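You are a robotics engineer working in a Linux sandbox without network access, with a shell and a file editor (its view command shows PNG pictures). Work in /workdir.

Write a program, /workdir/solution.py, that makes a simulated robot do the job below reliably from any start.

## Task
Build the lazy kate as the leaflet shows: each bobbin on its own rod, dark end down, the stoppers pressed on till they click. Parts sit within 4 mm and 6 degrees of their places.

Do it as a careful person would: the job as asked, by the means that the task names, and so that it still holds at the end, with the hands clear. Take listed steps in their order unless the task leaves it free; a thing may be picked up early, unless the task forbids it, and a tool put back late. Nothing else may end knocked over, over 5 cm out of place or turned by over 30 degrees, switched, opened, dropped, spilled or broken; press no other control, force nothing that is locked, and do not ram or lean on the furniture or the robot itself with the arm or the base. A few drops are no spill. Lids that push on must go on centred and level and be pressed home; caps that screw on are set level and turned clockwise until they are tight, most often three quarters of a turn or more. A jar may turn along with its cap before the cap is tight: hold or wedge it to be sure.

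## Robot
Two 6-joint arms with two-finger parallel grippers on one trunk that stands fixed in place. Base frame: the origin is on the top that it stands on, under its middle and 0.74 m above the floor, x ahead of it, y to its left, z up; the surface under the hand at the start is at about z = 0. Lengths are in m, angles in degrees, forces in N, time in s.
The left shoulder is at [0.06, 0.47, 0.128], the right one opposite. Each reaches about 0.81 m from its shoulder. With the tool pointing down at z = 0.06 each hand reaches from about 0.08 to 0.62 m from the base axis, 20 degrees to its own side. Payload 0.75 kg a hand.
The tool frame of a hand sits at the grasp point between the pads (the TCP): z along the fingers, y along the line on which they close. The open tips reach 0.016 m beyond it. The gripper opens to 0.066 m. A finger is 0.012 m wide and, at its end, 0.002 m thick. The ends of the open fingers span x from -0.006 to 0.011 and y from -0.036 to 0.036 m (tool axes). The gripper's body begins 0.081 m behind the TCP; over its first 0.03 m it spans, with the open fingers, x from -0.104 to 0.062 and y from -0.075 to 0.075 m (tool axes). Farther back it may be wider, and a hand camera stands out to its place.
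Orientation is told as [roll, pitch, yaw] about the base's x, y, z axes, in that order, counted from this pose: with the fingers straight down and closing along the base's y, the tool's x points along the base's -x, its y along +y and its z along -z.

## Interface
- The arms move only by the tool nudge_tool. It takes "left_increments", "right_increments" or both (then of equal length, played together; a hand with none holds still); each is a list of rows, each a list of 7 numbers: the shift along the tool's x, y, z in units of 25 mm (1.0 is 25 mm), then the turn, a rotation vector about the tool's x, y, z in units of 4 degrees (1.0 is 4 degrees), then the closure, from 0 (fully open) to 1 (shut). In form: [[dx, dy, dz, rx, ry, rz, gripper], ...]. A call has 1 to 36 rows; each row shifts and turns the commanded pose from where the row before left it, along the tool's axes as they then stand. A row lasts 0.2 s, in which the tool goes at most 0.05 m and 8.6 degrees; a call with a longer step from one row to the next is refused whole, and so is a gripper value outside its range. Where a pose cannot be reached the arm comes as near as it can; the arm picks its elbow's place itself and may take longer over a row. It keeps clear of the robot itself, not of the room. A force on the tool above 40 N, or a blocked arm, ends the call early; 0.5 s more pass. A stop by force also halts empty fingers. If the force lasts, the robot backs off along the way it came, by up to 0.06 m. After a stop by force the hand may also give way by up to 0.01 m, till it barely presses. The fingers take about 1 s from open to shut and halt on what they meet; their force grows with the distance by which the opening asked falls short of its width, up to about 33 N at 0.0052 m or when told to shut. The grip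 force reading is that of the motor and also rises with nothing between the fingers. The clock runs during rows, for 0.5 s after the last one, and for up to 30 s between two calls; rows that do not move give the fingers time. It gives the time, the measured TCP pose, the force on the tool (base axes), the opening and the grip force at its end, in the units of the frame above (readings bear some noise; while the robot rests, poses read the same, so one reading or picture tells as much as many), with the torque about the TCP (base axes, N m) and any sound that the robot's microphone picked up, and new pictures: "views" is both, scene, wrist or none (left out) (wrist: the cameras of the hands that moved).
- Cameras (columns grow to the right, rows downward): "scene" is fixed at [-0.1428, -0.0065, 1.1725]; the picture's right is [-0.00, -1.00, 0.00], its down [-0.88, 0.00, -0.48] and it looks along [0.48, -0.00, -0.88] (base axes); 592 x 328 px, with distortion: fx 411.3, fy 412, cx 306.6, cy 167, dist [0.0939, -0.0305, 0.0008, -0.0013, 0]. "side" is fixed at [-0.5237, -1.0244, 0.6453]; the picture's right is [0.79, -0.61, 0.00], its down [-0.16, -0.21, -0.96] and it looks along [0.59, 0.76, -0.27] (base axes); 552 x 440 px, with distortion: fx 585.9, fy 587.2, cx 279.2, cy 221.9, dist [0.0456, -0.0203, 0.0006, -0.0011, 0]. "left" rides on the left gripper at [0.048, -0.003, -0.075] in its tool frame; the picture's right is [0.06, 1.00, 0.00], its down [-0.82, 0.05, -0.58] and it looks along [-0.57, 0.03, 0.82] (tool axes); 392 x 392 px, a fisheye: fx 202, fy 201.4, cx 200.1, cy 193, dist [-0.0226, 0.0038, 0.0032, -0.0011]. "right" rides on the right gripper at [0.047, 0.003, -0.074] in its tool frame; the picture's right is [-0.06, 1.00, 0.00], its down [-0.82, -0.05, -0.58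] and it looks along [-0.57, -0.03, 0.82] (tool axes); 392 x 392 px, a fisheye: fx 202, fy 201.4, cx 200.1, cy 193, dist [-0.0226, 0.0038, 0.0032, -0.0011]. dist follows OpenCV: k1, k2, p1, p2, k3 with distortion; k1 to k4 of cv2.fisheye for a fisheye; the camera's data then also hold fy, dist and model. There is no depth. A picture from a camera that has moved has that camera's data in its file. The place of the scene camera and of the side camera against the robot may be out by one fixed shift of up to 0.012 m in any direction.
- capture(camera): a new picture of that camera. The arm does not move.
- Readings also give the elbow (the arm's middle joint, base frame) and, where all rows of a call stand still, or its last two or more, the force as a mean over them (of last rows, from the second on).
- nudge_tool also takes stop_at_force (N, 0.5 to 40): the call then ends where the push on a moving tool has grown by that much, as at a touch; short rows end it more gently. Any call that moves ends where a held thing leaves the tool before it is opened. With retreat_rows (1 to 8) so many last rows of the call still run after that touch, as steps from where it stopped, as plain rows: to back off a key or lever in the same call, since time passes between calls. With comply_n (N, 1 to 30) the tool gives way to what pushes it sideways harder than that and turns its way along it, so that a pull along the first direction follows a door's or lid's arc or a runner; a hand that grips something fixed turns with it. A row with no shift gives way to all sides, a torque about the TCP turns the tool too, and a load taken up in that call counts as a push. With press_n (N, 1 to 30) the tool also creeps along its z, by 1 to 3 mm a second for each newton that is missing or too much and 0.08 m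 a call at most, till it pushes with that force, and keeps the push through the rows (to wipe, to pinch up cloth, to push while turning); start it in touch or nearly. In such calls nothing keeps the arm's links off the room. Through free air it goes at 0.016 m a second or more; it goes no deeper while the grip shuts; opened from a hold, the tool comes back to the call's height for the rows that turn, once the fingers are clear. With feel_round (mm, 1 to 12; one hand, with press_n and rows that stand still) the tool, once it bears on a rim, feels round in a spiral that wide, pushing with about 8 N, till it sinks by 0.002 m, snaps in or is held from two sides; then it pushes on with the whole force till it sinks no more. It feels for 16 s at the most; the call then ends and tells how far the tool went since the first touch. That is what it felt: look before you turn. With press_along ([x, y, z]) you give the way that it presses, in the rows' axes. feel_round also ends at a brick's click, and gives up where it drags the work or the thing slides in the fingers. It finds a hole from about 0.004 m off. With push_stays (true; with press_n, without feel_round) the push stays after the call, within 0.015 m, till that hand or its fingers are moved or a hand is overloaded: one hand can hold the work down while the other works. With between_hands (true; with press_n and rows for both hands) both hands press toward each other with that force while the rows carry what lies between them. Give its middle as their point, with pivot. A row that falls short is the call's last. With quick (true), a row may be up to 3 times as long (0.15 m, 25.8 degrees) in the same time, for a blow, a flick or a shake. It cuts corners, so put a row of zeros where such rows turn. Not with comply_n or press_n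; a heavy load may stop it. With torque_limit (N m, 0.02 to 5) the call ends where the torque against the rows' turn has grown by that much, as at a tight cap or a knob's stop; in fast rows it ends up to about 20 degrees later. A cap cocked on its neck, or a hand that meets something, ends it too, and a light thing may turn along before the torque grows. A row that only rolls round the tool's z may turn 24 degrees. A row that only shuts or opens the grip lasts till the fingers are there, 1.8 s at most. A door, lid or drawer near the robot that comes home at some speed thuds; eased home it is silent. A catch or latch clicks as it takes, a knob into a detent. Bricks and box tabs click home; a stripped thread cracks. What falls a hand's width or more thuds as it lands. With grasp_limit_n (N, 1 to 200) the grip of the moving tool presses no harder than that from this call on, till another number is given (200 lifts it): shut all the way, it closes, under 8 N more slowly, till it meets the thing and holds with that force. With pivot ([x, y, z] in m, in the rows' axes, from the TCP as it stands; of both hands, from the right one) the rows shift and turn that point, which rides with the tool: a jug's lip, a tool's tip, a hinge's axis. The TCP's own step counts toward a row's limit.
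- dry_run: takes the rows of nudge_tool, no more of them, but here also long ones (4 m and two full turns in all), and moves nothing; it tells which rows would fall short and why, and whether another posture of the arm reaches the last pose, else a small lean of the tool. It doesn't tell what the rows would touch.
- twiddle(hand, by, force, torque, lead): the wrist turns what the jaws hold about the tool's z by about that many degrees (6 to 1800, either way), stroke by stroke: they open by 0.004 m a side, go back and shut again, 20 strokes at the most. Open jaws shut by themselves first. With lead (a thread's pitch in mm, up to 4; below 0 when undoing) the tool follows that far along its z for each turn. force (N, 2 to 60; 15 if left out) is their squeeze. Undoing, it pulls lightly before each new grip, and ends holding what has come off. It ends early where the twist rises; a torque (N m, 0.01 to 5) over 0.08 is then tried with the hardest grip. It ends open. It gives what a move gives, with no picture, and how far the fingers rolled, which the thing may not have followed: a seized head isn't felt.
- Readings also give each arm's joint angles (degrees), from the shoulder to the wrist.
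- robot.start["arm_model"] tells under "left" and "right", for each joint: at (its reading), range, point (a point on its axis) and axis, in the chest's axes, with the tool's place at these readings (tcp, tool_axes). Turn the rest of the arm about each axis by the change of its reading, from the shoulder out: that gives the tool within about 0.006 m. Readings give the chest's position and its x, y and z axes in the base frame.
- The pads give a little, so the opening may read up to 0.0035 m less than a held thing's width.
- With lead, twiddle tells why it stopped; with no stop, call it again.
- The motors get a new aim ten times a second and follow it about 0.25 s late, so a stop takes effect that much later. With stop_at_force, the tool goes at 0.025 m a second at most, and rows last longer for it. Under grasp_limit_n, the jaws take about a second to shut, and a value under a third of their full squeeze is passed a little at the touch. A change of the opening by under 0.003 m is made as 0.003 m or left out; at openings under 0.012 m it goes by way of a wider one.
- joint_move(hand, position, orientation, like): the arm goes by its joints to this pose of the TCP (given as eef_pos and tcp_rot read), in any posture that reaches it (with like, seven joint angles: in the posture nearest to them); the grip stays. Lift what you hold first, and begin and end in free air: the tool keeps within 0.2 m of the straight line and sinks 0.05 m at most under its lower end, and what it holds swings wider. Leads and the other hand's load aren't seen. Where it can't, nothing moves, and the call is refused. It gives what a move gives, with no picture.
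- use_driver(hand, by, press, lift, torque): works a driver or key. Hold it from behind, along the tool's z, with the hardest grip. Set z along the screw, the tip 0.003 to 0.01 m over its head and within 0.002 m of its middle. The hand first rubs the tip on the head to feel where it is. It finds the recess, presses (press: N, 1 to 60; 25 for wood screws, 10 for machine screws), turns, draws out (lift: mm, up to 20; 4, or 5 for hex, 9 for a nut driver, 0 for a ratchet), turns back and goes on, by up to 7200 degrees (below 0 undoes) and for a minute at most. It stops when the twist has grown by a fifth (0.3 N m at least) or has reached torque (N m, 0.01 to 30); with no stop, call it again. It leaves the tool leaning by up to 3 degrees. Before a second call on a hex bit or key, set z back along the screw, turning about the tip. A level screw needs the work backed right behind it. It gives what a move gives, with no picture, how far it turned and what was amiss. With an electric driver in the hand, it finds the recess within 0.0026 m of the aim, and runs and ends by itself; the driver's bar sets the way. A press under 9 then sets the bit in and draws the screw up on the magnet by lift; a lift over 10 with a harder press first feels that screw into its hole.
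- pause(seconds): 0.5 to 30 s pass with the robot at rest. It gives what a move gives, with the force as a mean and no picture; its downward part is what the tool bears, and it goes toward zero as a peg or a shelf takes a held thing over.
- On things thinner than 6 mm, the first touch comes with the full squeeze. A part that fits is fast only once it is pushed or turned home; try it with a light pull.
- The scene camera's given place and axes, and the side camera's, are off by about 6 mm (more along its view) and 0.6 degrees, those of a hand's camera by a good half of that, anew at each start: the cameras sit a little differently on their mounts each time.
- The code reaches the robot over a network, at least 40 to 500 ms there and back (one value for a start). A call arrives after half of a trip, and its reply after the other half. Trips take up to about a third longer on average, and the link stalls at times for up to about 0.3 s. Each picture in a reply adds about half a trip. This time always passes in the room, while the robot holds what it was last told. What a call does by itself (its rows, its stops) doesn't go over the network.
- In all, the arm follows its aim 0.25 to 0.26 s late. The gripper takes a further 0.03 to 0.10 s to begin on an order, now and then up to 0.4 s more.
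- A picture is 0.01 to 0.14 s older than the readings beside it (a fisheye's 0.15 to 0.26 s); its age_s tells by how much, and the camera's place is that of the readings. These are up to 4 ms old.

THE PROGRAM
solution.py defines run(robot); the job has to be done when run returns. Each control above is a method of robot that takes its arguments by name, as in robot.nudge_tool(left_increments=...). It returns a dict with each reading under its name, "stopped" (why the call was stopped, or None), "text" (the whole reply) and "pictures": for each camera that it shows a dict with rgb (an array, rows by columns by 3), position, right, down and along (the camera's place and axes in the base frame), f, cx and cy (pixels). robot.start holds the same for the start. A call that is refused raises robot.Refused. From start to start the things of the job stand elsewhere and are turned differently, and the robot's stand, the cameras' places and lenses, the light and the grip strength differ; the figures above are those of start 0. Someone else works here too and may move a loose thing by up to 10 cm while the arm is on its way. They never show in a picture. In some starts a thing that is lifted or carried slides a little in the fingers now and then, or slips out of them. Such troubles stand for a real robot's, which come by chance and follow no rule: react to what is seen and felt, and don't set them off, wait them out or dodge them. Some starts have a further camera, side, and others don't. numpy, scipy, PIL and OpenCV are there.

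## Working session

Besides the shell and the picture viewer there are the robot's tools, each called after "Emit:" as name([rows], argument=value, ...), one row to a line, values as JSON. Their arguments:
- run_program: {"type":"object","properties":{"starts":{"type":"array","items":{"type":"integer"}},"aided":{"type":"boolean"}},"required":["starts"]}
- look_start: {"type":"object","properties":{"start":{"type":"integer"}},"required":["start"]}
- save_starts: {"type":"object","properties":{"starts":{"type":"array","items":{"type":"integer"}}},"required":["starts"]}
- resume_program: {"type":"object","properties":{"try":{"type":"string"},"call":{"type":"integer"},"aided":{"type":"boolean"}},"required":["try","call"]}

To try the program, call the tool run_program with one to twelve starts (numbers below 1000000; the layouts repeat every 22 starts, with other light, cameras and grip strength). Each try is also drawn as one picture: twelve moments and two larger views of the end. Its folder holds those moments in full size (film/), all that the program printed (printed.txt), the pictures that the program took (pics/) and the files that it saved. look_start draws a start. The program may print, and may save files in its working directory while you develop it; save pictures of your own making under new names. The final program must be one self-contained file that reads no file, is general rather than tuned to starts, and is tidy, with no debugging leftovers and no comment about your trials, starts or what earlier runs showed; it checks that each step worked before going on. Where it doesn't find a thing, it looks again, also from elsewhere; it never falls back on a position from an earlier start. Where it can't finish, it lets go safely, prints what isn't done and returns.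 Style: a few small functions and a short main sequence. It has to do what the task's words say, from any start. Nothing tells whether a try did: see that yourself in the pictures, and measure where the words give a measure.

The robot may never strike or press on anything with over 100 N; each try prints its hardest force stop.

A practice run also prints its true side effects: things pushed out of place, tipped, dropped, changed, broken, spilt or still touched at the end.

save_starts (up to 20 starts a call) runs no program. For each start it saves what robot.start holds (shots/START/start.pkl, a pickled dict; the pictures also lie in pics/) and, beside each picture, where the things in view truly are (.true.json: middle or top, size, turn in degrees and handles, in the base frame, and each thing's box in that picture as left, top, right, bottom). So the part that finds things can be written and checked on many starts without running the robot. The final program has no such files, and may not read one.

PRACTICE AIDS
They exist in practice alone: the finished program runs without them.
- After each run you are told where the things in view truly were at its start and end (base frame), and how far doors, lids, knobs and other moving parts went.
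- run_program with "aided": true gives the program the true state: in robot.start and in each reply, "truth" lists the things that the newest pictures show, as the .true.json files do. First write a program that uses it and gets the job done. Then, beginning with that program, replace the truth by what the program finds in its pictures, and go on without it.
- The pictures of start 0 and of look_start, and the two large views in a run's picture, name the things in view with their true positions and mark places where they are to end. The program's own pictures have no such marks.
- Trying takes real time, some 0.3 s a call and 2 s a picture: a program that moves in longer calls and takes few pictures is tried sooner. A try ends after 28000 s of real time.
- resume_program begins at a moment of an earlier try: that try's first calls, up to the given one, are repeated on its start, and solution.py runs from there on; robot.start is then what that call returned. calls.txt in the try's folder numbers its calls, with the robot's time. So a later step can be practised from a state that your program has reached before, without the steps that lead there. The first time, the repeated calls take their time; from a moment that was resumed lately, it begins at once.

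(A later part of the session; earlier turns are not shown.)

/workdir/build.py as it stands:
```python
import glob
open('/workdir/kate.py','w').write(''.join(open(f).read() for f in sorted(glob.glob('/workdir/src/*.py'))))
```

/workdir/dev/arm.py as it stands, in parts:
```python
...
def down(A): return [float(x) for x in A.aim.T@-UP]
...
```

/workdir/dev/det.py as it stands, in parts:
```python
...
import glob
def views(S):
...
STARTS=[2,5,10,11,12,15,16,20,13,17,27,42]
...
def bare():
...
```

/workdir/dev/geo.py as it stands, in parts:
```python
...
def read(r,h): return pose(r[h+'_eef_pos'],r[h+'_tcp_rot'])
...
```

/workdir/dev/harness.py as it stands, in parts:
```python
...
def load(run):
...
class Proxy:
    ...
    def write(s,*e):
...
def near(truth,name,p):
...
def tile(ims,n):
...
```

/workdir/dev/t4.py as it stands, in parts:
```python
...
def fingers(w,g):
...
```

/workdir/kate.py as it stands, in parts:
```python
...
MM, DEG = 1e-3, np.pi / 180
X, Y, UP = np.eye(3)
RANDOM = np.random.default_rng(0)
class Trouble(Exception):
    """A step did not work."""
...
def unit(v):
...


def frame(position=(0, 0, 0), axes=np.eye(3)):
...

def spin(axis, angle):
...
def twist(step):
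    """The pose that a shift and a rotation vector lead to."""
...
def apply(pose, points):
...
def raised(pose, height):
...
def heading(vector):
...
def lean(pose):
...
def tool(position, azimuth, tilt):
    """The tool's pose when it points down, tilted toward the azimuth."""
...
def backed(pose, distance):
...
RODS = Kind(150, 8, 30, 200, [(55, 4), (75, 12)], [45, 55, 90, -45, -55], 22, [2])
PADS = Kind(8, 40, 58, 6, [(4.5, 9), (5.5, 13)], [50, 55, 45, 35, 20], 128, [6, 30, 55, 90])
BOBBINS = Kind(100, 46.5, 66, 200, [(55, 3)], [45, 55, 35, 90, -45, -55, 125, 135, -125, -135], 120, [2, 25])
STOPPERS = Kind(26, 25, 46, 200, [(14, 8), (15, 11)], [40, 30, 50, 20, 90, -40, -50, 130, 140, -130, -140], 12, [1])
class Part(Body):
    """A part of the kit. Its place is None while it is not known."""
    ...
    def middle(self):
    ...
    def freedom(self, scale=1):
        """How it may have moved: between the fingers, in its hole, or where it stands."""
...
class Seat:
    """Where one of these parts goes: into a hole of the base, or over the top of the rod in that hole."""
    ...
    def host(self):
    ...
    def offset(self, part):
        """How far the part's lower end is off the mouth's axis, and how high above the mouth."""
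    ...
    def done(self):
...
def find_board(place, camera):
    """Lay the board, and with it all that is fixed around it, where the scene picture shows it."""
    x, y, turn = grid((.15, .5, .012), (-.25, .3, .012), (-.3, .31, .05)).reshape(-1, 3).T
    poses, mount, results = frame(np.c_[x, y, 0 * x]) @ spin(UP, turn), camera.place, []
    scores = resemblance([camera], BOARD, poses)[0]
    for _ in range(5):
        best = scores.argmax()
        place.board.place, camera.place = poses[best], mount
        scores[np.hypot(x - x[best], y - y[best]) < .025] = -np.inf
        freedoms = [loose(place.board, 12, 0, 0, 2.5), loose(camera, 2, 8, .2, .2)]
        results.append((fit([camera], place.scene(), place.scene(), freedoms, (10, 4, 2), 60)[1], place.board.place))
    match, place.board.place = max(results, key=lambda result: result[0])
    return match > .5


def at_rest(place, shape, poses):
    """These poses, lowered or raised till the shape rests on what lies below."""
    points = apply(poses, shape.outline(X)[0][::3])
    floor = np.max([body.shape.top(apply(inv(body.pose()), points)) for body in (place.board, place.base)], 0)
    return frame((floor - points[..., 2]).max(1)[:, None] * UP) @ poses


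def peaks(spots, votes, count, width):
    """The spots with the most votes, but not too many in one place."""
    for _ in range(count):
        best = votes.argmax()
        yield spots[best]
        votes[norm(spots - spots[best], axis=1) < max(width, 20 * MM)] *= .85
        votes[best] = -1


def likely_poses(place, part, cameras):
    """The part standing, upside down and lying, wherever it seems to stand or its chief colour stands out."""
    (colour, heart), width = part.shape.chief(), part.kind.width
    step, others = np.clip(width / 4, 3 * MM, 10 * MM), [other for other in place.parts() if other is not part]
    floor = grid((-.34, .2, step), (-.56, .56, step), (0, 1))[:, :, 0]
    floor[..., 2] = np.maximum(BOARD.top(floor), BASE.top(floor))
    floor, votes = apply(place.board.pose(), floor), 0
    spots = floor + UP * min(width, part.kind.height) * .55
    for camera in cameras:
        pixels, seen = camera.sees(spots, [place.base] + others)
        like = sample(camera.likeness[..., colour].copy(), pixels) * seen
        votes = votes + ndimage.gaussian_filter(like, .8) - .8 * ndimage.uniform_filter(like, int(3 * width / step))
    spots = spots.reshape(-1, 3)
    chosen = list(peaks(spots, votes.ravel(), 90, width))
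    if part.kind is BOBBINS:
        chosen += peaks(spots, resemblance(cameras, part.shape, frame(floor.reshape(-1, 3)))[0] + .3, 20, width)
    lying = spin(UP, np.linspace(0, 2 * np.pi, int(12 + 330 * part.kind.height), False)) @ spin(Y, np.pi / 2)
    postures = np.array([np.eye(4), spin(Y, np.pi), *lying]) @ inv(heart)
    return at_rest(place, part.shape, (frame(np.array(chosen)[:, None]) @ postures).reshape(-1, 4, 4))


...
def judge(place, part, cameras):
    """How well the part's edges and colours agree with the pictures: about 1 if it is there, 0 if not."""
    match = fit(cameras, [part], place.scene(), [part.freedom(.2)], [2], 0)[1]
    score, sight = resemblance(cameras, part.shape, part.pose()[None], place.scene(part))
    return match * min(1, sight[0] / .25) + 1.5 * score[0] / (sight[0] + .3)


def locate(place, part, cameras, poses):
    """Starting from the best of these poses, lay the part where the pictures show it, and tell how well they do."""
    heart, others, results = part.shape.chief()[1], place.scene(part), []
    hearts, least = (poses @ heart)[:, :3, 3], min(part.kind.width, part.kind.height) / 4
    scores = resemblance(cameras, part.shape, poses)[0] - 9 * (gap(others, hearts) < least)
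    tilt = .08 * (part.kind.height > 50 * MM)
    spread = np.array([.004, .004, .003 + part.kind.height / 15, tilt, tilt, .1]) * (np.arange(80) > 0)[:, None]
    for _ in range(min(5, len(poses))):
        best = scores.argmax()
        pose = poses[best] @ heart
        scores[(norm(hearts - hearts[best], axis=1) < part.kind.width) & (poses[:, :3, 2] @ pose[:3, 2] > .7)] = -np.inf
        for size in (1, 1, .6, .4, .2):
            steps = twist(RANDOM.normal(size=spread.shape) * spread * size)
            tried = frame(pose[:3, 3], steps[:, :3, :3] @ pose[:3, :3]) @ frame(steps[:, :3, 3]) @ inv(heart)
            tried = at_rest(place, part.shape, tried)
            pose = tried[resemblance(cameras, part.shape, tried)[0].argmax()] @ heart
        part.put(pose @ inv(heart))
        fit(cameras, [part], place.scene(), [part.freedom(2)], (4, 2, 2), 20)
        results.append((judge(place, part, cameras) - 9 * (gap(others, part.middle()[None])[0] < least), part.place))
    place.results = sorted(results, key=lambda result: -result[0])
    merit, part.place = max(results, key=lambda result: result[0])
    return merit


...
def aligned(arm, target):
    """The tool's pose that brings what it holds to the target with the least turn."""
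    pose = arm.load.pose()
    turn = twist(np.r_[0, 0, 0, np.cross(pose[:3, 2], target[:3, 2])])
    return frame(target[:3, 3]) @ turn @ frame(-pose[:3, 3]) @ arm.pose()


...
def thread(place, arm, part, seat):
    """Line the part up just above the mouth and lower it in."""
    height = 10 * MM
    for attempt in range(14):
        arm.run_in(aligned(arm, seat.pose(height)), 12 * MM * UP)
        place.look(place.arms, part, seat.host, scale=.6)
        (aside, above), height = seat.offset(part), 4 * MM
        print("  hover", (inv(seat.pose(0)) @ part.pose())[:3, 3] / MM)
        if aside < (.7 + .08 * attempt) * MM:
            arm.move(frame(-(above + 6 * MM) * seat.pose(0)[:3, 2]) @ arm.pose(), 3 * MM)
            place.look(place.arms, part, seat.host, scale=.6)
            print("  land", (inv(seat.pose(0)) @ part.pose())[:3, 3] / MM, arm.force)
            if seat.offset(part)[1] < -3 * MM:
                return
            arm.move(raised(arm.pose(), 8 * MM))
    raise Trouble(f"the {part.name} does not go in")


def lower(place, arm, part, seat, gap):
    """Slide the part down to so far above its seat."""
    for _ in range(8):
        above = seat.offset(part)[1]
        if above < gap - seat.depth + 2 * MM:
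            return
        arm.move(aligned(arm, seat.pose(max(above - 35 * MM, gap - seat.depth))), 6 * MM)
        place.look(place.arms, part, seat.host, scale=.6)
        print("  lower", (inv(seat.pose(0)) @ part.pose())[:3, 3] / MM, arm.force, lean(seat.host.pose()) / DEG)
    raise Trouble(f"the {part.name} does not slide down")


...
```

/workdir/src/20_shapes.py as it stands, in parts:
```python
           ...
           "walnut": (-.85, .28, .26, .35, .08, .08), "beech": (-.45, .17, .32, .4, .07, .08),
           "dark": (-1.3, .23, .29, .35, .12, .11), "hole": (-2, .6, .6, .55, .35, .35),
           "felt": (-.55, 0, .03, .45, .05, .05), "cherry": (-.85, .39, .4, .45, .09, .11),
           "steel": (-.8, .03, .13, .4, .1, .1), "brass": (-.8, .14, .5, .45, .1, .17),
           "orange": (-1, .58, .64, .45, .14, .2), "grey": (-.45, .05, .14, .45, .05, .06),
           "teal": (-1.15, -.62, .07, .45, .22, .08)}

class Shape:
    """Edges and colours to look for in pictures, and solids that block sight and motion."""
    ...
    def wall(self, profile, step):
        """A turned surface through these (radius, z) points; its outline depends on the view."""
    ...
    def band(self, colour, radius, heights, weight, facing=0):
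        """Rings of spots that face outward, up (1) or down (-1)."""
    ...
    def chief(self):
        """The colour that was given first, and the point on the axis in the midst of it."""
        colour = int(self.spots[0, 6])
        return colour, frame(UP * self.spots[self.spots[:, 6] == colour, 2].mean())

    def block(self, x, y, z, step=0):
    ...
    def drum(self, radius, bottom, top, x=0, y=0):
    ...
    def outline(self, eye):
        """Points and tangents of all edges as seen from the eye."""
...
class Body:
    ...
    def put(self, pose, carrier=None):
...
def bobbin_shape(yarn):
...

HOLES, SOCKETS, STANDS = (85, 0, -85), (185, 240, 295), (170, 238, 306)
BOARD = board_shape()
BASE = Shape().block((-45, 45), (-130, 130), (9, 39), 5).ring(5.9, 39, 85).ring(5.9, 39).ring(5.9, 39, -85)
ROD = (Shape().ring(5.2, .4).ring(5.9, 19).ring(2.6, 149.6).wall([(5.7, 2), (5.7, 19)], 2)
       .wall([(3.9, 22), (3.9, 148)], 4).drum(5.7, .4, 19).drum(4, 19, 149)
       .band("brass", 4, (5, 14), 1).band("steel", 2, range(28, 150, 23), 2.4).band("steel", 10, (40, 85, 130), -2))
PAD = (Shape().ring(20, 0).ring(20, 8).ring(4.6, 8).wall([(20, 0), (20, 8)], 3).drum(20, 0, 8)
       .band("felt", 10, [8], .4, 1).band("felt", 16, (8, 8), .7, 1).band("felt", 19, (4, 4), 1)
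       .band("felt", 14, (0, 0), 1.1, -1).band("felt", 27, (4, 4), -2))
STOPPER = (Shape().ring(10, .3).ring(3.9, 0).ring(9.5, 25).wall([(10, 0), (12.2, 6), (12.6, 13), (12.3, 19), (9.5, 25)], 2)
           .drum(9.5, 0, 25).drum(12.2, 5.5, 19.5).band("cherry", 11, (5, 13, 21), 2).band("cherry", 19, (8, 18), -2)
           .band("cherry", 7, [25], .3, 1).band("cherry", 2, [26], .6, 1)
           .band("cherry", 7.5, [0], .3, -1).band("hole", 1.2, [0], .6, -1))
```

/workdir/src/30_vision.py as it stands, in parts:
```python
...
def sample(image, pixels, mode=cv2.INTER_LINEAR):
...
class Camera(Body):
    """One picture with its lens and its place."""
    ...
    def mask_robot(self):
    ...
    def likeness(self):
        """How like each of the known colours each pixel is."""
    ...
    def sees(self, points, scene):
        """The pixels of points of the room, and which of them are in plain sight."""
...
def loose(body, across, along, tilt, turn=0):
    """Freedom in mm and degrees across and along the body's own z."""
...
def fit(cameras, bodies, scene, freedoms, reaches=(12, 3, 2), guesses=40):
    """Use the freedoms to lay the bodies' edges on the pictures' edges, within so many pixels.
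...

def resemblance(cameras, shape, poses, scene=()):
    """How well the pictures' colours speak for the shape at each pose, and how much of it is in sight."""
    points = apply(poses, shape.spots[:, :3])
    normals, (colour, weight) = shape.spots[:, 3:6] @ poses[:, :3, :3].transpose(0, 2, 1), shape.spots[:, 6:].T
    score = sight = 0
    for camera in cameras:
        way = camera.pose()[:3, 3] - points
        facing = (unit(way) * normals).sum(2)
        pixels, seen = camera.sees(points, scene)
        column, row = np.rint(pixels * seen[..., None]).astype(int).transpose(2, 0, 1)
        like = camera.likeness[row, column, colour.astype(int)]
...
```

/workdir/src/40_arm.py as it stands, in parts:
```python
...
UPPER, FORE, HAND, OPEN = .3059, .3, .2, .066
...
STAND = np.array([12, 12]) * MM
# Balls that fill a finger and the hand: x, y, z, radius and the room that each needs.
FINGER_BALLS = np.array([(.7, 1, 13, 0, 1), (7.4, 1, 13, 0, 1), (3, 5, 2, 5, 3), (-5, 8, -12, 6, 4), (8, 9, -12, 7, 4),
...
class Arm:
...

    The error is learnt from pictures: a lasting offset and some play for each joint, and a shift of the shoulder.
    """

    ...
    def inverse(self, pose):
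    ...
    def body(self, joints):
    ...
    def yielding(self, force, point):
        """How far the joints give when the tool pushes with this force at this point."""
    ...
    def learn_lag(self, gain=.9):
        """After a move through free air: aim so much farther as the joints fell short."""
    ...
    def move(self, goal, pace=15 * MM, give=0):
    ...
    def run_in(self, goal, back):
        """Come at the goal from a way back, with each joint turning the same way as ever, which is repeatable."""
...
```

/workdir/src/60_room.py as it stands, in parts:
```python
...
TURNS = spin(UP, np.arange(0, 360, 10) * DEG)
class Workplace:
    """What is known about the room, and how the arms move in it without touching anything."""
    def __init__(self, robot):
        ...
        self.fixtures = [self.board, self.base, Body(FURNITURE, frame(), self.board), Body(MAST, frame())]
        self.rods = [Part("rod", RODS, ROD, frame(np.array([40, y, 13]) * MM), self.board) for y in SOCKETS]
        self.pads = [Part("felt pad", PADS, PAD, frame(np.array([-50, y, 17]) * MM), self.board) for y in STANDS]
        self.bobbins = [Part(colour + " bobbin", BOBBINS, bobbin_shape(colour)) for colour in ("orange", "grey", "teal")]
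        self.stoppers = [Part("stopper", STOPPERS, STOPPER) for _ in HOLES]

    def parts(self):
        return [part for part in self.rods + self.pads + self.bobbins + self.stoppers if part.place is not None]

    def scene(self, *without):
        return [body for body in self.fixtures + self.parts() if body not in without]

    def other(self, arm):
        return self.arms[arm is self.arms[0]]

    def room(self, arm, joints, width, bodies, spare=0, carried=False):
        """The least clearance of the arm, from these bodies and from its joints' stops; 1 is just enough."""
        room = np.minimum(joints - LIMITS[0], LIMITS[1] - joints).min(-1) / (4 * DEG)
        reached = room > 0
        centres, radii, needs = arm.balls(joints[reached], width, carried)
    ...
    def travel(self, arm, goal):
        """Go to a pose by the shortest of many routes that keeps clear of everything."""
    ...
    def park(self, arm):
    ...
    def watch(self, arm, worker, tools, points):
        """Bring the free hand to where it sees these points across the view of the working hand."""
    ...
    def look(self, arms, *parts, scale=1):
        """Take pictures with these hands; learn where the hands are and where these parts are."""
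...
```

```bash
cd /workdir; python3 - <<'E'
def sub(f,a,b):
    s=open(f).read(); assert s.count(a)==1,(f,a,s.count(a)); open(f,'w').write(s.replace(a,b))
f='src/20_shapes.py'
sub(f,'''        """The colour that was given first, and the point on the axis in the midst of it."""
        colour = int(self.spots[0, 6])
        return colour, frame(UP * self.spots[self.spots[:, 6] == colour, 2].mean())
''','''        """The spots that have the colour which was given first."""
        return self.spots[(self.spots[:, 6] == self.spots[0, 6]) & (self.spots[:, 7] > 0)]

    def heart(self):
        return frame(UP * self.chief()[:, 2].mean())
''')
sub(f,'''"dark": (-1.3, .23, .29, .35, .12, .11), "hole": (-2, .6, .6, .55, .35, .35),
           "felt": (-.55, 0, .03, .45, .05, .05), "cherry": (-.85, .39, .4, .45, .09, .11),
           "steel": (-.8, .03, .13, .4, .1, .1), "brass": (-.8, .14, .5, .45, .1, .17),
           "orange": (-1, .58, .64, .45, .14, .2), "grey": (-.45, .05, .14, .45, .05, .06),
           "teal": (-1.15, -.62, .07, .45, .22, .08)}''','''"dark": (-1.3, .23, .29, .35, .12, .11), "cherry": (-.75, .37, .38, .45, .09, .11),
           "felt": (-.55, 0, .03, .45, .05, .05), "grey": (-.45, .05, .15, .45, .05, .06),
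           "steel": (-.8, .03, .15, .4, .1, .1), "brass": (-.8, .14, .5, .45, .1, .17),
           "orange": (-1.05, .56, .64, .45, .14, .2), "teal": (-1.2, -.62, .07, .45, .22, .08)}''')
sub(f,'''STOPPER = (Shape().ring(10, .3).ring(3.9, 0).ring(9.5, 25).wall([(10, 0), (12.2, 6), (12.6, 13), (12.3, 19), (9.5, 25)], 2)
           .drum(9.5, 0, 25).drum(12.2, 5.5, 19.5).band("cherry", 11, (5, 13, 21), 2).band("cherry", 19, (8, 18), -2)
           .band("cherry", 7, [25], .3, 1).band("cherry", 2, [26], .6, 1)
           .band("cherry", 7.5, [0], .3, -1).band("hole", 1.2, [0], .6, -1))''','''STOPPER = (Shape().ring(10, .3).ring(9.7, 25.3).wall([(10, .3), (12.2, 6), (12.6, 13), (12.3, 19), (9.7, 25.3)], 2)
           .drum(9.7, 0, 25.3).drum(12.2, 5.5, 19.5).band("cherry", 11, (5, 13, 21), 2).band("cherry", 19, (8, 18), -2)
           .band("cherry", 7, [26], .6, 1).band("cherry", 7, [0], .6, -1))''')
f='src/30_vision.py'
sub(f,'''def resemblance(cameras, shape, poses, scene=()):
    """How well the pictures' colours speak for the shape at each pose, and how much of it is in sight."""
    points = apply(poses, shape.spots[:, :3])
    normals, (colour, weight) = shape.spots[:, 3:6] @ poses[:, :3, :3].transpose(0, 2, 1), shape.spots[:, 6:].T
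''','''def resemblance(cameras, spots, poses, scene=()):
    """How well the pictures' colours speak for a shape's spots at each pose, and how much of them is in sight."""
    points = apply(poses, spots[:, :3])
    normals, (colour, weight) = spots[:, 3:6] @ poses[:, :3, :3].transpose(0, 2, 1), spots[:, 6:].T
''')
f='src/60_room.py'
sub(f,'''        self.rods = [Part("rod", RODS, ROD, frame(np.array([40, y, 13]) * MM), self.board) for y in SOCKETS]
        self.pads = [Part("felt pad", PADS, PAD, frame(np.array([-50, y, 17]) * MM), self.board) for y in STANDS]
        self.bobbins = [Part(colour + " bobbin", BOBBINS, bobbin_shape(colour)) for colour in ("orange", "grey", "teal")]
        self.stoppers = [Part("stopper", STOPPERS, STOPPER) for _ in HOLES]

    def parts(self):
        return [part for part in self.rods + self.pads + self.bobbins + self.stoppers if part.place is not None]
''','''        rods = [Part("rod", RODS, ROD, frame(np.array([40, y, 13]) * MM), self.board) for y in SOCKETS]
        pads = [Part("felt pad", PADS, PAD, frame(np.array([-50, y, 17]) * MM), self.board) for y in STANDS]
        bobbins = [Part(colour + " bobbin", BOBBINS, bobbin_shape(colour)) for colour in YARNS.values()]
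        stoppers = [Part("stopper", STOPPERS, STOPPER) for _ in YARNS]
        self.kit = rods + pads + bobbins + stoppers
        holes = {y: Seat(rods, self.base, y) for y in sorted(YARNS)}
        self.steps = [list(holes.values()),
                      [Seat(pads, self.base, y, hole) for y, hole in holes.items()],
                      [Seat([bobbin], self.base, y, holes[y]) for y, bobbin in zip(YARNS, bobbins)],
                      [Seat(stoppers, self.base, y, hole) for y, hole in holes.items()]]

    def open_seats(self):
        """What is left to do in the first step of the leaflet that is not finished."""
        return next(filter(None, ([seat for seat in step if not seat.done()] for step in self.steps)), [])

    def parts(self):
        return [part for part in self.kit if part.place is not None]
''')
sub('src/20_shapes.py','''HOLES, SOCKETS, STANDS = (85, 0, -85), (185, 240, 295), (170, 238, 306)
''','''# Places along the board: the base's holes with the yarn that the leaflet shows there, and the rods' and pads' holders.
YARNS, SOCKETS, STANDS = {0: "grey", -85: "teal", 85: "orange"}, (185, 240, 295), (170, 238, 306)
''')
E
cat > src/70_finding.py <<'E'


# ---------------------------------------------------------------- finding things

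# Places, azimuths and tilts from which the left hand searches; the right one takes their mirror images.
LOOKOUTS = [((.2, .17, .24), -75, 20), ((.3, .26, .24), -5, 10), ((.17, .08, .2), -30, 15), ((.16, .3, .24), -100, 5),
            ((.33, .4, .22), 0, 0)]


def grid(*ranges):
    return np.stack(np.meshgrid(*[np.arange(*limits) for limits in ranges]), -1)


def find_board(place, picture):
    """Lay the board, and with it all that is fixed around it, where the scene picture shows it."""
    camera = Camera(picture).mask_robot()
    x, y, turn = grid((.15, .5, .012), (-.25, .3, .012), (-.3, .31, .05)).reshape(-1, 3).T
    poses, mount, results = frame(np.c_[x, y, 0 * x]) @ spin(UP, turn), camera.place, []
    scores = resemblance([camera], BOARD.spots, poses)[0]
    for _ in range(5):
        best = scores.argmax()
        place.board.place, camera.place = poses[best], mount
        scores[np.hypot(x - x[best], y - y[best]) < .025] = -np.inf
        freedoms = [loose(place.board, 12, 0, 0, 2.5), loose(camera, 2, 8, .2, .2)]
        results.append((fit([camera], place.scene(), place.scene(), freedoms, (10, 4, 2), 60)[1], place.board.place))
    match, place.board.place = max(results, key=lambda result: result[0])
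    return match > .45


def overview(place):
    camera = Camera(place.robot.capture(camera="scene")["pictures"]["scene"]).mask_robot()
    fit([camera], place.scene(), place.scene(), [loose(camera, 8, 10, .7, .7)], (10, 3, 2))
    return camera


def floor_under(place, points):
    return np.max([body.shape.top(apply(inv(body.pose()), points)) for body in (place.board, place.base)], 0)


def at_rest(place, shape, poses):
    """These poses, lowered or raised till the shape rests on what lies below."""
    points = apply(poses, shape.outline(X)[0][::3])
    return frame((floor_under(place, points) - points[..., 2]).max(1)[:, None] * UP) @ poses


def lying(count):
    return spin(UP, np.linspace(0, 2 * np.pi, count, False)) @ spin(Y, np.pi / 2)


def peaks(spots, votes, count, width):
    """The spots with the most votes, but not too many in one place."""
    for _ in range(count):
        best = votes.argmax()
        yield spots[best]
        votes[norm(spots - spots[best], axis=1) < max(width, 20 * MM)] *= .85
        votes[best] = -1


def likely_poses(place, part, cameras):
    """The part standing, upside down and lying, wherever it seems to stand or its chief colour stands out."""
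    colour, width = int(part.shape.spots[0, 6]), part.kind.width
    step, others = np.clip(width / 4, 3 * MM, 10 * MM), [other for other in place.parts() if other is not part]
    floor = apply(place.board.pose(), grid((-.34, .2, step), (-.56, .56, step), (0, 1))[:, :, 0])
    floor[..., 2] = floor_under(place, floor)
    spots, votes = floor + UP * min(width, part.kind.height) * .55, 0
    for camera in cameras:
        pixels, seen = camera.sees(spots, [place.base] + others)
        like = sample(camera.likeness[..., colour].copy(), pixels) * seen
        votes = votes + ndimage.gaussian_filter(like, .8) - .8 * ndimage.uniform_filter(like, int(3 * width / step))
    spots = spots.reshape(-1, 3)
    chosen = list(peaks(spots, votes.ravel(), 90, width))
    if part.kind is BOBBINS:
        chosen += peaks(spots, resemblance(cameras, part.shape.spots, frame(floor.reshape(-1, 3)))[0] + .3, 20, width)
    postures = np.array([np.eye(4), spin(Y, np.pi), *lying(int(12 + 330 * part.kind.height))]) @ inv(part.shape.heart())
    return at_rest(place, part.shape, (frame(np.array(chosen)[:, None]) @ postures).reshape(-1, 4, 4))


def gap(bodies, points):
    return np.min([body.shape.distance(apply(inv(body.pose()), points)) for body in bodies], 0)


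def shows(place, part, cameras):
    """How like its chief colour the pictures are where the part should be, and how much of that is in sight."""
    (score,), (sight,) = resemblance(cameras, part.shape.chief(), part.pose()[None], place.scene(part))
    return score / (sight + 1e-6) + .3, sight


def agreement(place, part, cameras):
    return fit(cameras, [part], place.scene(), [part.freedom(.2)], [2], 0)[1]


def judge(place, part, cameras):
    """How well the part's edges and colours agree with the pictures: about 1 if it is there, 0 if not."""
    match = agreement(place, part, cameras)
    (score,), (sight,) = resemblance(cameras, part.shape.spots, part.pose()[None], place.scene(part))
    return (match * min(1, sight / .25) + 1.5 * score / (sight + .3)) * min(1, shows(place, part, cameras)[0] / .2)


def locate(place, part, cameras, poses):
    """Starting from the best of these poses, lay the part where the pictures show it, and tell how well they do."""
    heart, others, results = part.shape.heart(), place.scene(part), []
    hearts, least = (poses @ heart)[:, :3, 3], min(part.kind.width, part.kind.height) / 4
    scores = resemblance(cameras, part.shape.spots, poses)[0] - 9 * (gap(others, hearts) < least)
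    tilt = .08 * (part.kind.height > 50 * MM)
    spread = np.array([.004, .004, .003 + part.kind.height / 15, tilt, tilt, .1]) * (np.arange(80) > 0)[:, None]
    for _ in range(min(5, len(poses))):
        best = scores.argmax()
        pose = poses[best] @ heart
        scores[(norm(hearts - hearts[best], axis=1) < part.kind.width) & (poses[:, :3, 2] @ pose[:3, 2] > .7)] = -np.inf
        for size in (1, 1, .6, .4, .2):
            steps = twist(RANDOM.normal(size=spread.shape) * spread * size)
            tried = frame(pose[:3, 3], steps[:, :3, :3] @ pose[:3, :3]) @ frame(steps[:, :3, 3]) @ inv(heart)
            tried = at_rest(place, part.shape, tried)
            pose = tried[resemblance(cameras, part.shape.spots, tried)[0].argmax()] @ heart
        part.put(pose @ inv(heart))
        fit(cameras, [part], place.scene(), [part.freedom(2)], (4, 2, 2), 20)
        results.append((judge(place, part, cameras) - 9 * (gap(others, part.middle()[None])[0] < least), part.place))
    merit, part.place = max(results, key=lambda result: result[0])
    if part.kind is STOPPERS:
        find_axis(place, part, cameras)
    return merit


def find_axis(place, stopper, cameras):
    """A stopper is nearly a ball, so only its edges tell whether it stands or which way it lies."""
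    results = []
    for pose in frame(stopper.middle()) @ np.array([np.eye(4), *lying(16)[:8]]) @ inv(STOPPER.heart()):
        stopper.put(pose)
        fit(cameras, [stopper], place.scene(), [stopper.freedom(2)], (4, 2, 2), 20)
        results.append((agreement(place, stopper, cameras), stopper.place))
    stopper.place = max(results, key=lambda result: result[0])[1]
    find_hole(place, stopper, cameras)


def find_hole(place, stopper, cameras):
    """Turn the stopper round if its dark hole shows at the end that is taken for its top."""
    ring, pose, votes = TURNS[::3, :3, 0], stopper.pose(), 0
    for camera, (height, sign) in itertools.product(cameras, [(0, -1), (STOPPERS.height, 1)]):
        points = apply(pose, np.vstack([ring * 1.2 * MM, ring * 2.5 * MM, ring * 7 * MM]) + height * UP)
        pixels, seen = camera.sees(points, place.scene(stopper))
        way = camera.pose()[:3, 3] - points[0]
        facing = sign * unit(way) @ pose[:3, 2]
        if facing > .25 and seen.mean() > .8:
            light = np.log(sample(camera.rgb, pixels).mean(1) + .04)
            darker = np.median(light[24:]) - light[:24].min()
            votes += sign * facing ** 2 * camera.focal[0] / norm(way) * np.clip(darker - .22, -.22, .5)
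    if votes > 0:
        stopper.place = stopper.place @ frame(UP * STOPPERS.height) @ spin(Y, np.pi)


def drop_missing(place, cameras):
    """Forget the loose parts that should be in plain sight but are not. Tells whether there were any."""
    missing = [part for part in place.parts() if not part.seat and not isinstance(part.carrier, Arm)
               and (seen := shows(place, part, cameras))[0] < .12 and seen[1] > .25]
    for part in missing:
        part.place = part.carrier = None
    return bool(missing)


def survey(place):
    """Search for the parts whose places are not known, from more and more sides."""
    for arm in place.arms:
        place.park(arm)
    cameras = place.look(place.arms) + [overview(place)]
    drop_missing(place, cameras)
    for position, azimuth, tilt in LOOKOUTS:
        lost = [part for part in place.kit if part.place is None]
        if not lost:
            return
        for arm in place.arms:
            place.travel(arm, tool(np.multiply(position, (1, arm.side, 1)), azimuth * arm.side, tilt))
            cameras += place.look([arm])
            place.park(arm)
        for part in sorted(lost, key=lambda part: -part.kind.width):
            if locate(place, part, cameras, likely_poses(place, part, cameras)) < .55:
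                part.place = None
E
cat > src/80_skills.py <<'E'


# ---------------------------------------------------------------- planning

def strain(arm, tools):
    return .2 * norm(arm.inverse(tools)[..., [3, 5]], axis=-1)


def merits(place, arm, tools, opening, bodies, wanted=True):
    """How good it is to go through tools[0], tools[1] and so on, and to back off from the first; -inf without room."""
    rooms = np.full(tools.shape[1:-2], 2.5) * wanted
    for stage in [*tools, backed(tools[0], 25 * MM), backed(tools[0], 55 * MM)]:
        left = rooms >= 1
        rooms[left] = np.minimum(rooms[left], place.room(arm, arm.inverse(stage[left]), opening, bodies))
    return np.where(rooms >= 1, rooms - strain(arm, tools[0]), -np.inf)


def grip_merits(place, part, poses, wanted=(True, True)):
    """The merits for each arm, each grip and each turn about the part, with the part going through these poses."""
    tools = poses[:, None, None] @ TURNS @ part.kind.grips[:, None]
    return np.array([merits(place, arm, tools, part.kind.opening, place.scene(part), np.reshape(grips, (-1, 1)))
                     for arm, grips in zip(place.arms, wanted)])


def lifting(pose):
    return raised(pose, np.array([0, 25, 50]) * MM)


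def sliding(seat, drop):
    return seat.pose(np.linspace(drop - seat.kind.depth, 30 * MM, 5))


def free_spots(place, part, count):
    """Poses in which the part would stand or lie on level ground, well clear of all else."""
    spots = apply(place.board.pose(), RANDOM.uniform((-.24, -.3, 0), (.07, .3, 0), (30 * count, 3)))
    postures = [np.eye(4)] * 12 * (part.kind is not RODS) + list(lying(12)) * (part.kind is not PADS)
    poses = frame(spots) @ RANDOM.choice(postures, len(spots)) @ frame(-UP * part.kind.height / 2)
    poses = at_rest(place, part.shape, poses)
    points = apply(poses, part.shape.outline(X)[0][::5])
    around = (points[:, :, None] + TURNS[::9, :3, 0] * 15 * MM).reshape(len(poses), -1, 3)
    clear = gap([place.base, place.fixtures[-1], *place.scene(part)[4:]], points).min(1) > 35 * MM
    return poses[clear & (np.ptp(floor_under(place, around), axis=1) == 0)][:count]


def plan(place, part, seat):
    """Merit, arm and grip to take the part to its seat, or else to a spot from which it can be taken there."""
    costs = part.kind.costs + RANDOM.normal(size=(2, len(part.kind.costs))) * .3 * part.failures
    here = grip_merits(place, part, lifting(part.pose()))
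    there = np.max([grip_merits(place, part, sliding(seat, drop)).max(2) - 20 * drop for drop in part.kind.drops], 0)
    options = [(np.minimum(here.max(2), there) - costs, None)]
    if np.isneginf(options[0][0]).all() and np.isfinite(here).any():
        for spot in free_spots(place, part, 120):
            between = grip_merits(place, part, lifting(spot), np.isfinite(here.max(2)) | np.isfinite(there)).max(2)
            onward = max((np.minimum(between, there) - costs).max(), -9) - .7 * (lean(spot) > 1)
            options.append((np.minimum(here.max(2), between) - costs + onward - 6, spot))
    merit, spot = max(options, key=lambda option: option[0].max())
    arm, grip = np.unravel_index(merit.argmax(), merit.shape)
    return merit.max(), place.arms[arm], TURNS[here[arm, grip].argmax()] @ part.kind.grips[grip], spot


# ---------------------------------------------------------------- handling parts

def pick(place, arm, part, grip):
    """Take the part with this grip, once a close look has shown that it lies as was thought."""
    place.park(place.other(arm))
    arm.closure, planned = 1 - part.kind.opening / OPEN, part.pose()
    place.travel(arm, backed(planned @ grip, 55 * MM))
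    cameras = place.look([arm], part, scale=2)
    if part.kind is STOPPERS:
        find_axis(place, part, cameras)
    if judge(place, part, cameras) < .4:
        part.place = part.carrier = None
    if drop_missing(place, cameras) or part.place is None or part.pose()[:3, 2] @ planned[:3, 2] < .94:
        raise Trouble(f"things are not as they were by the {part.name}")
    turns = np.einsum("nij,ij->n", (part.pose() @ TURNS)[:, :3, :3], planned[:3, :3])
    part.place = part.place @ TURNS[turns.argmax()]
    for distance in (25 * MM, 0):
        arm.move(backed(part.pose() @ grip, distance), 8 * MM)
        arm.learn_lag()
        place.look([arm], part)
    for _ in range(3):
        if norm((inv(part.pose() @ grip) @ arm.pose())[:3, 3]) < 2.5 * MM:
            break
        arm.run_in(part.pose() @ grip, -15 * MM * arm.pose()[:3, 2])
        arm.learn_lag(.7)
        place.look([arm], part)
    arm.grip(0, grasp_limit_n=part.kind.squeeze)
    if not .5 * part.kind.width < arm.width < part.kind.width + 3 * MM:
        raise Trouble(f"the {part.name} is not between the fingers")
    part.place, part.carrier, arm.load = inv(grip), arm, part
    arm.move(raised(arm.pose(), 50 * MM), 8 * MM)
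    place.look([arm], part, scale=2)


def aligned(arm, target):
    """The tool's pose that brings what it holds to the target with the least turn."""
    pose = arm.load.pose()
    turn = twist(np.r_[0, 0, 0, np.cross(pose[:3, 2], target[:3, 2])])
    return frame(target[:3, 3]) @ turn @ frame(-pose[:3, 3]) @ arm.pose()


def carry(place, arm, ways):
    """Bring what the hand holds to the top of the best of these ways down. Returns its number and the tool's poses."""
    part = arm.load
    tools = np.swapaxes(ways, 0, 1)[:, :, None] @ TURNS @ inv(part.place)
    merit = merits(place, arm, tools, part.kind.opening, place.scene(part)) - .5 * np.arange(len(ways))[:, None]
    if np.isneginf(merit).all():
        raise Trouble(f"there is no room to set the {part.name} down as it is held")
    way, turn = np.unravel_index(merit.argmax(), merit.shape)
    place.travel(arm, tools[-1, way, turn])
    return way, tools[::-1, way, turn]


def release(place, arm, pose, carrier=None):
    """Let go of the part, which then comes to rest in this pose, and back off."""
    part, arm.load = arm.load, None
    part.put(pose, carrier)
    arm.grip(part.kind.opening)
    arm.move(backed(arm.pose(), 55 * MM), 10 * MM)


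def put_down(place, arm, spots):
    part = arm.load
    spot = spots[carry(place, arm, np.array([lifting(spot) for spot in spots]))[0]]
    for height in (25 * MM, 8 * MM):
        place.look([arm], part)
        arm.move(aligned(arm, raised(spot, height)), 8 * MM)
        arm.learn_lag()
    place.look([arm], part)
    arm.move(aligned(arm, raised(spot, -1.5 * MM)), 4 * MM)
    release(place, arm, at_rest(place, part.shape, part.pose()[None])[0])
    place.look([arm], part, scale=2)


def thread(place, arm, part, seat):
    """Line the part up just above the mouth and lower it in."""
    height = 10 * MM
    for attempt in range(14):
        arm.run_in(aligned(arm, seat.pose(height)), 12 * MM * UP)
        place.look(place.arms, part, seat.host(), scale=.6)
        (aside, above), height = seat.offset(part), 4 * MM
        if aside > (.8 + .1 * attempt) * MM:
            arm.learn_lag(max(1 / (attempt + 1), .4))
            continue
        arm.learn_lag(1)
        arm.move(frame(-(above + 6 * MM) * seat.pose(0)[:3, 2]) @ arm.pose(), 3 * MM)
        place.look(place.arms, part, seat.host(), scale=.6)
        if seat.offset(part)[1] < -3 * MM:
            return
        arm.move(raised(arm.pose(), 8 * MM))
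    raise Trouble(f"the {part.name} does not go in")


def lower(place, arm, part, seat, drop):
    """Slide the part down till it is so far above its seat."""
    end = drop - part.kind.depth
    for _ in range(8):
        above = seat.offset(part)[1]
        if above < end + 2 * MM:
            return
        arm.move(aligned(arm, seat.pose(max(above - 35 * MM, end))), 6 * MM)
        place.look(place.arms, part, seat.host(), scale=.6)
    raise Trouble(f"the {part.name} does not slide down")


def insert(place, arm, part, seat):
    """Put what the hand holds in its seat while the other hand watches, and see that it is there."""
    way, tools = carry(place, arm, np.array([sliding(seat, drop) for drop in part.kind.drops]))
    place.watch(place.other(arm), arm, tools[::2], seat.pose(np.array([-12, -2, 5, 12]) * MM)[:, :3, 3])
    cameras = place.look(place.arms, part, seat.host(), scale=2)
    if part.kind is STOPPERS:
        find_hole(place, part, cameras)
    if lean(part.pose()) > 30 * DEG:
        raise Trouble(f"the {part.name} is held the wrong way up")
    clicks = place.clicks()
    thread(place, arm, part, seat)
    seat.part, part.seat = part, seat
    lower(place, arm, part, seat, part.kind.drops[way])
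    release(place, arm, seat.pose(-part.kind.depth), place.base)
    part.clicked = place.clicks() > clicks
    if judge(place, part, place.look(place.arms, part)) < .4:
        seat.part = part.seat = part.place = part.carrier = None
        raise Trouble(f"the {part.name} is not in its seat")


def press(place, stopper):
    """Push on the stopper's top with the shut fingertips, harder and harder, till it clicks."""
    def touching(height):
        return frame(stopper.middle() + UP * (STOPPERS.height / 2 + height))
    stances = np.array([tool((0, 0, 0), azimuth, tilt) @ frame(-FINGERTIP)
                        for azimuth in range(0, 360, 10) for tilt in (15, 25, 35)])
    tools = touching(np.array([[0], [.03]]))[:, None] @ stances
    merit = np.array([merits(place, arm, tools, 0, place.scene(stopper)) + np.tile((.4, .2, 0), 36) for arm in place.arms])
    best, stance = np.unravel_index(merit.argmax(), merit.shape)
    arm, stance, clicks = place.arms[best], stances[stance], place.clicks()
    place.park(place.other(arm))
    arm.closure = 1.
    place.travel(arm, touching(30 * MM) @ stance)
    for height in (15 * MM, 5 * MM):
        place.look([arm], stopper)
        arm.move(touching(height) @ stance, 6 * MM)
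        arm.learn_lag()
    place.look([arm], stopper)
    top = touching(0)
    for force in range(2, 31, 4):
        arm.move(top @ stance, 3 * MM, arm.yielding(-UP * force, top[:3, 3]))
        stopper.clicked = place.clicks() > clicks
        if stopper.clicked:
            break
    arm.move(raised(top, 30 * MM) @ stance, 4 * MM)
    if not stopper.clicked:
        raise Trouble("a stopper does not click")
E
cat > src/90_main.py <<'E'


# ---------------------------------------------------------------- the job

def advance(place):
    """Do the next thing: press a stopper, seat a part, or move one to where it can be gripped for that."""
    for seat in place.open_seats():
        if seat.part:
            return press(place, seat.part)
        parts = [part for part in seat.parts if part.place is not None and not part.seat]
        plans = [(*plan(place, part, seat), part) for part in parts]
        merit, arm, grip, spot, part = max(plans, key=lambda option: option[0], default=[-np.inf] * 5)
        if merit > -np.inf:
            part.failures += 1
            pick(place, arm, part, grip)
            insert(place, arm, part, seat) if spot is None else put_down(place, arm, [spot])
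            part.failures -= 1
            return
    raise Trouble(f"no part for {place.open_seats()[0].name} is found or can be reached")


def let_go(place, arm):
    """Leave what the hand holds in its seat or on a free spot, and back off with open fingers."""
    part = arm.load
    if part and arm.width < .5 * part.kind.width:
        part.place = part.carrier = arm.load = None
    elif part and part.seat:
        return release(place, arm, part.seat.pose(-part.kind.depth), place.base)
    elif part:
        return put_down(place, arm, free_spots(place, part, 40))
    if arm.closure and arm.pose()[2, 3] < .2:
        arm.grip(min(arm.width + 15 * MM, OPEN))
        arm.move(backed(arm.pose(), 40 * MM))


def set_up(place):
    find_board(place, place.robot.start["pictures"]["scene"])
    for arm in place.arms:
        place.park(arm)
    if not any(find_board(place, place.robot.capture(camera="scene")["pictures"]["scene"]) for _ in range(3)):
        raise Trouble("the board is not found")
    survey(place)


def run(robot):
    place = Workplace(robot)
    set_up(place)
    troubles = 0
    while place.open_seats() and troubles < 12:
        try:
            advance(place)
        except Trouble as trouble:
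            troubles += 1
            print(f"Trying again, as {trouble}.")
            for arm in place.arms:
                let_go(place, arm)
            survey(place)
    for arm in place.arms:
        place.park(arm)
    undone = [seat.name for step in place.steps for seat in step if not seat.done()]
    print(f"Not done: {', '.join(undone)}." if undone else "The lazy kate is built.")
E
python3 - <<'E'
def sub(f,a,b):
    s=open(f).read(); assert s.count(a)==1,(f,a,s.count(a)); open(f,'w').write(s.replace(a,b))
sub('src/60_room.py','''    def other(self, arm):''','''    def clicks(self):
        return sum(arm.clicks for arm in self.arms)

    def other(self, arm):''')
sub('src/40_arm.py','''# Balls that fill''','''FINGERTIP = np.array([8.9, 0, 15.8]) * MM
# Balls that fill''')
E
python3 build.py; cat > dev/det3.py <<'E'
from det import *
use=eval(sys.argv[1]); ims=[]
for S in map(int,sys.argv[2:]) if sys.argv[2:] else STARTS:
    P=bare(); b,truth,cams=views(S); P.board.place=b
    fit([cams[2]],P.scene(),P.scene(),[loose(cams[2],8,10,.7,.7)],(10,3,2)); cs=[cams[i] for i in use]; t=time.time(); out=''
    extra=Part('stopper',STOPPERS,STOPPER)
    for p in P.kit[6:]+[extra]:
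        if p is extra: P.kit.append(p)
        m=locate(P,p,cs,likely_poses(P,p,cs)); tr=near(truth,p.name.split()[-1],p.middle())
        e=norm(p.middle()-tr['centre'])*1e3
        if p is extra: out+=' none %.2f'%m; p.place=None; continue
        out+=' | %s %.2f(%.2f) %.0fmm %d/%d%s'%(p.name[:2],m,shows(P,p,cs)[0],e,lean(p.pose())/DEG,tr['tilt'],' BAD' if e>8 or abs(lean(p.pose())/DEG-tr['tilt'])>12 else '')
        if tr['tilt']>45: out+=' h%d'%(heading(p.pose()[:3,2])/DEG)
    print(S,out,round(time.time()-t,1),'s', np.array([shows(P,p,cs[:3])[0] for p in P.kit[:6]])*10)
    pickle.dump((b,[p.pose() for p in P.kit[:12]]),open(f'/tmp/found{S}.pkl','wb'))
E
cd dev; python3 det3.py "[0,1,2,3,6]"
```

```text
2  | gr 1.21(0.73) 2mm 0/0 | te 0.97(0.79) 1mm 9/11 | or 1.12(0.70) 1mm 0/0 | st 1.10(0.50) 1mm 0/0 | st 1.10(0.53) 1mm 0/0 | st 1.07(0.58) 1mm 0/0 none 0.53 9.9 s [3.  3.  3.  6.9 7.5 7.7]
5  | gr 0.92(0.43) 0mm 0/0 | te 1.06(0.71) 0mm 0/0 | or 0.99(0.67) 1mm 89/90 h-101 | st 1.24(0.59) 2mm 0/0 | st 1.23(0.58) 1mm 0/0 | st 1.09(0.54) 0mm 0/0 none 0.36 9.9 s [3.  3.  3.  5.3 5.7 6.1]
10  | gr 1.00(0.80) 1mm 0/0 | te 0.87(0.67) 1mm 9/10 | or 1.09(0.68) 1mm 10/10 | st 1.10(0.65) 2mm 90/94 h-48 | st 1.14(0.51) 1mm 0/0 | st 1.02(0.57) 1mm 0/0 none 0.27 10.3 s [3.  3.  3.  7.5 7.7 7.5]
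11  | gr 1.08(0.67) 1mm 0/0 | te 0.97(0.78) 0mm 12/13 | or 1.08(0.64) 1mm 0/0 | st 1.19(0.51) 1mm 0/0 | st 1.15(0.49) 1mm 0/0 | st 1.13(0.54) 1mm 0/0 none 0.30 10.3 s [3.  3.  3.  7.7 7.9 8.3]
12  | gr 0.95(0.86) 1mm 0/0 | te 1.24(0.75) 1mm 0/0 | or 1.12(0.74) 2mm 10/11 | st 1.17(0.60) 1mm 0/0 | st 1.07(0.51) 2mm 0/0 | st 1.06(0.46) 0mm 0/0 none 0.20 10.5 s [3.  3.  3.  6.8 6.4 6.8]
15  | gr 0.96(0.75) 1mm 0/0 | te 1.19(0.73) 1mm 0/0 | or 1.20(0.72) 1mm 0/0 | st 1.10(0.70) 2mm 90/88 h0 | st 1.14(0.49) 1mm 0/0 | st 1.07(0.55) 1mm 0/0 none 0.26 10.3 s [3.  3.  3.  7.1 7.1 7. ]
16  | gr 1.00(0.68) 0mm 0/0 | te 0.69(0.73) 7mm 26/10 BAD | or 0.93(0.58) 2mm 0/0 | st 1.21(0.56) 1mm 0/0 | st 1.16(0.53) 0mm 0/0 | st 1.05(0.55) 3mm 179/180 h-91 none 0.25 9.9 s [3.  3.  3.  5.3 5.6 6.2]
20  | gr 0.88(0.53) 1mm 90/90 h-166 | te 1.13(0.77) 0mm 0/0 | or 1.16(0.75) 1mm 10/11 | st 1.15(0.57) 1mm 0/0 | st 1.16(0.52) 1mm 0/0 | st 1.13(0.55) 2mm 0/0 none 0.19 9.9 s [3.  3.  3.  7.8 8.  8.3]
13  | gr 1.29(0.78) 1mm 0/0 | te 1.00(0.73) 0mm 6/8 | or 1.13(0.67) 2mm 0/0 | st 1.08(0.55) 2mm 0/0 | st 1.06(0.49) 1mm 0/0 | st 1.06(0.50) 2mm 0/0 none 0.27 9.7 s [3.  3.  3.  7.8 7.9 8.1]
17  | gr 0.79(0.81) 0mm 0/0 | te 1.06(0.72) 0mm 0/0 | or 1.01(0.66) 1mm 0/0 | st 1.13(0.59) 1mm 0/0 | st 1.05(0.48) 1mm 0/0 | st 1.06(0.51) 0mm 0/0 none 0.24 9.4 s [3.  3.  3.  7.7 7.7 7.7]
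27  | gr 0.98(0.75) 1mm 0/0 | te 1.01(0.69) 0mm 0/0 | or 1.05(0.70) 0mm 89/90 h-102 | st 0.93(0.54) 1mm 0/0 | st 1.15(0.51) 1mm 0/0 | st 1.10(0.50) 2mm 0/0 none 0.10 9.6 s [3.  3.  3.  7.2 7.1 6.9]
42  | gr 0.78(0.44) 2mm 89/90 h-166 | te 1.03(0.69) 1mm 0/0 | or 1.05(0.69) 0mm 11/11 | st 1.13(0.59) 2mm 0/0 | st 1.12(0.58) 2mm 0/0 | st 1.08(0.47) 1mm 0/0 none 0.28 9.9 s [3.  3.  3.  5.3 5.4 6. ]
```

```bash
cd /workdir; python3 - <<'E'
def sub(f,a,b):
    s=open(f).read(); assert s.count(a)==1,(f,a,s.count(a)); open(f,'w').write(s.replace(a,b))
f='src/70_finding.py'
sub(f,'''        fit(cameras, [part], place.scene(), [part.freedom(2)], (4, 2, 2), 20)
        results.append((judge''','''        for scale, reach in ((4, 7), (2, 4)):
            fit(cameras, [part], place.scene(), [part.freedom(scale)], (reach, 2), 40)
        results.append((judge''')
sub(f,"< .55:","< .6:")
E
python3 build.py; cd dev; cat > det8.py <<'E'
from det import *
use=[0,1,2,3,6]
for S in map(int,sys.argv[1:]):
    P=bare(); b,truth,cams=views(S); P.board.place=b
    fit([cams[2]],P.scene(),P.scene(),[loose(cams[2],8,10,.7,.7)],(10,3,2)); cs=[cams[i] for i in use]; out=''
    for p in P.kit[6:9]:
        L=likely_poses(P,p,cs); out+=' | '+p.name[:2]
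        for k in range(4):
            m=locate(P,p,cs,L); tr=near(truth,'bobbin',p.middle()); e=norm(p.middle()-tr['centre'])*1e3
            out+=' %.2f%s'%(m,'BAD(%d,%d)'%(e,lean(p.pose())/DEG) if e>4 or abs(lean(p.pose())/DEG-tr['tilt'])>4 else '')
    print(S,out,flush=True)
E
(python3 det8.py 2 5 10 11 12 15 &  python3 det8.py 16 20 13 17 27 42; wait)
```

```text
2  | gr 1.21 1.22 1.21 1.21 | te 0.98 0.98 0.98 0.98 | or 1.14 1.11 1.13 1.14
16  | gr 0.99 0.98 1.00 1.00 | te 0.90 0.87 0.90 0.88 | or 0.96 0.96 0.94 0.97
5  | gr 0.96 0.94 0.93 0.93 | te 1.05 1.06 1.06 1.06 | or 1.01 1.00 1.01 1.02
20  | gr 0.88 0.89 0.89 0.89 | te 1.11 1.13 1.13 1.10 | or 1.14 1.14 1.14 1.14
10  | gr 1.01 0.97 0.98 1.01 | te 0.88 0.87 0.86 0.88 | or 1.09 1.10 1.08 1.07
13  | gr 1.26 1.26 1.27 1.30 | te 1.00 1.01 1.00 1.00 | or 1.14 1.14 1.16 1.14
11  | gr 1.09 1.10 1.10 1.10 | te 0.96 0.97 0.97 0.96 | or 1.08 1.07 1.08 1.07
17  | gr 0.79 0.77 0.79 0.76 | te 1.07 1.04 1.06 1.04 | or 1.02 1.02 1.02 1.00
12  | gr 0.96 0.96 0.99 0.95 | te 1.25 1.23 1.24 1.25 | or 1.10 1.10 1.07 1.12
27  | gr 0.98 1.00 0.98 0.99 | te 1.01 1.01 1.00 1.02 | or 1.04 1.05 1.06 1.06
15  | gr 0.97 0.92 0.99 0.97 | te 1.18 1.20 1.20 1.19 | or 1.22 1.22 1.23 1.23
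42  | gr 0.78 0.78 0.78 0.79 | te 1.03 1.02 1.01 1.01 | or 1.04 1.04 1.01 1.05
```

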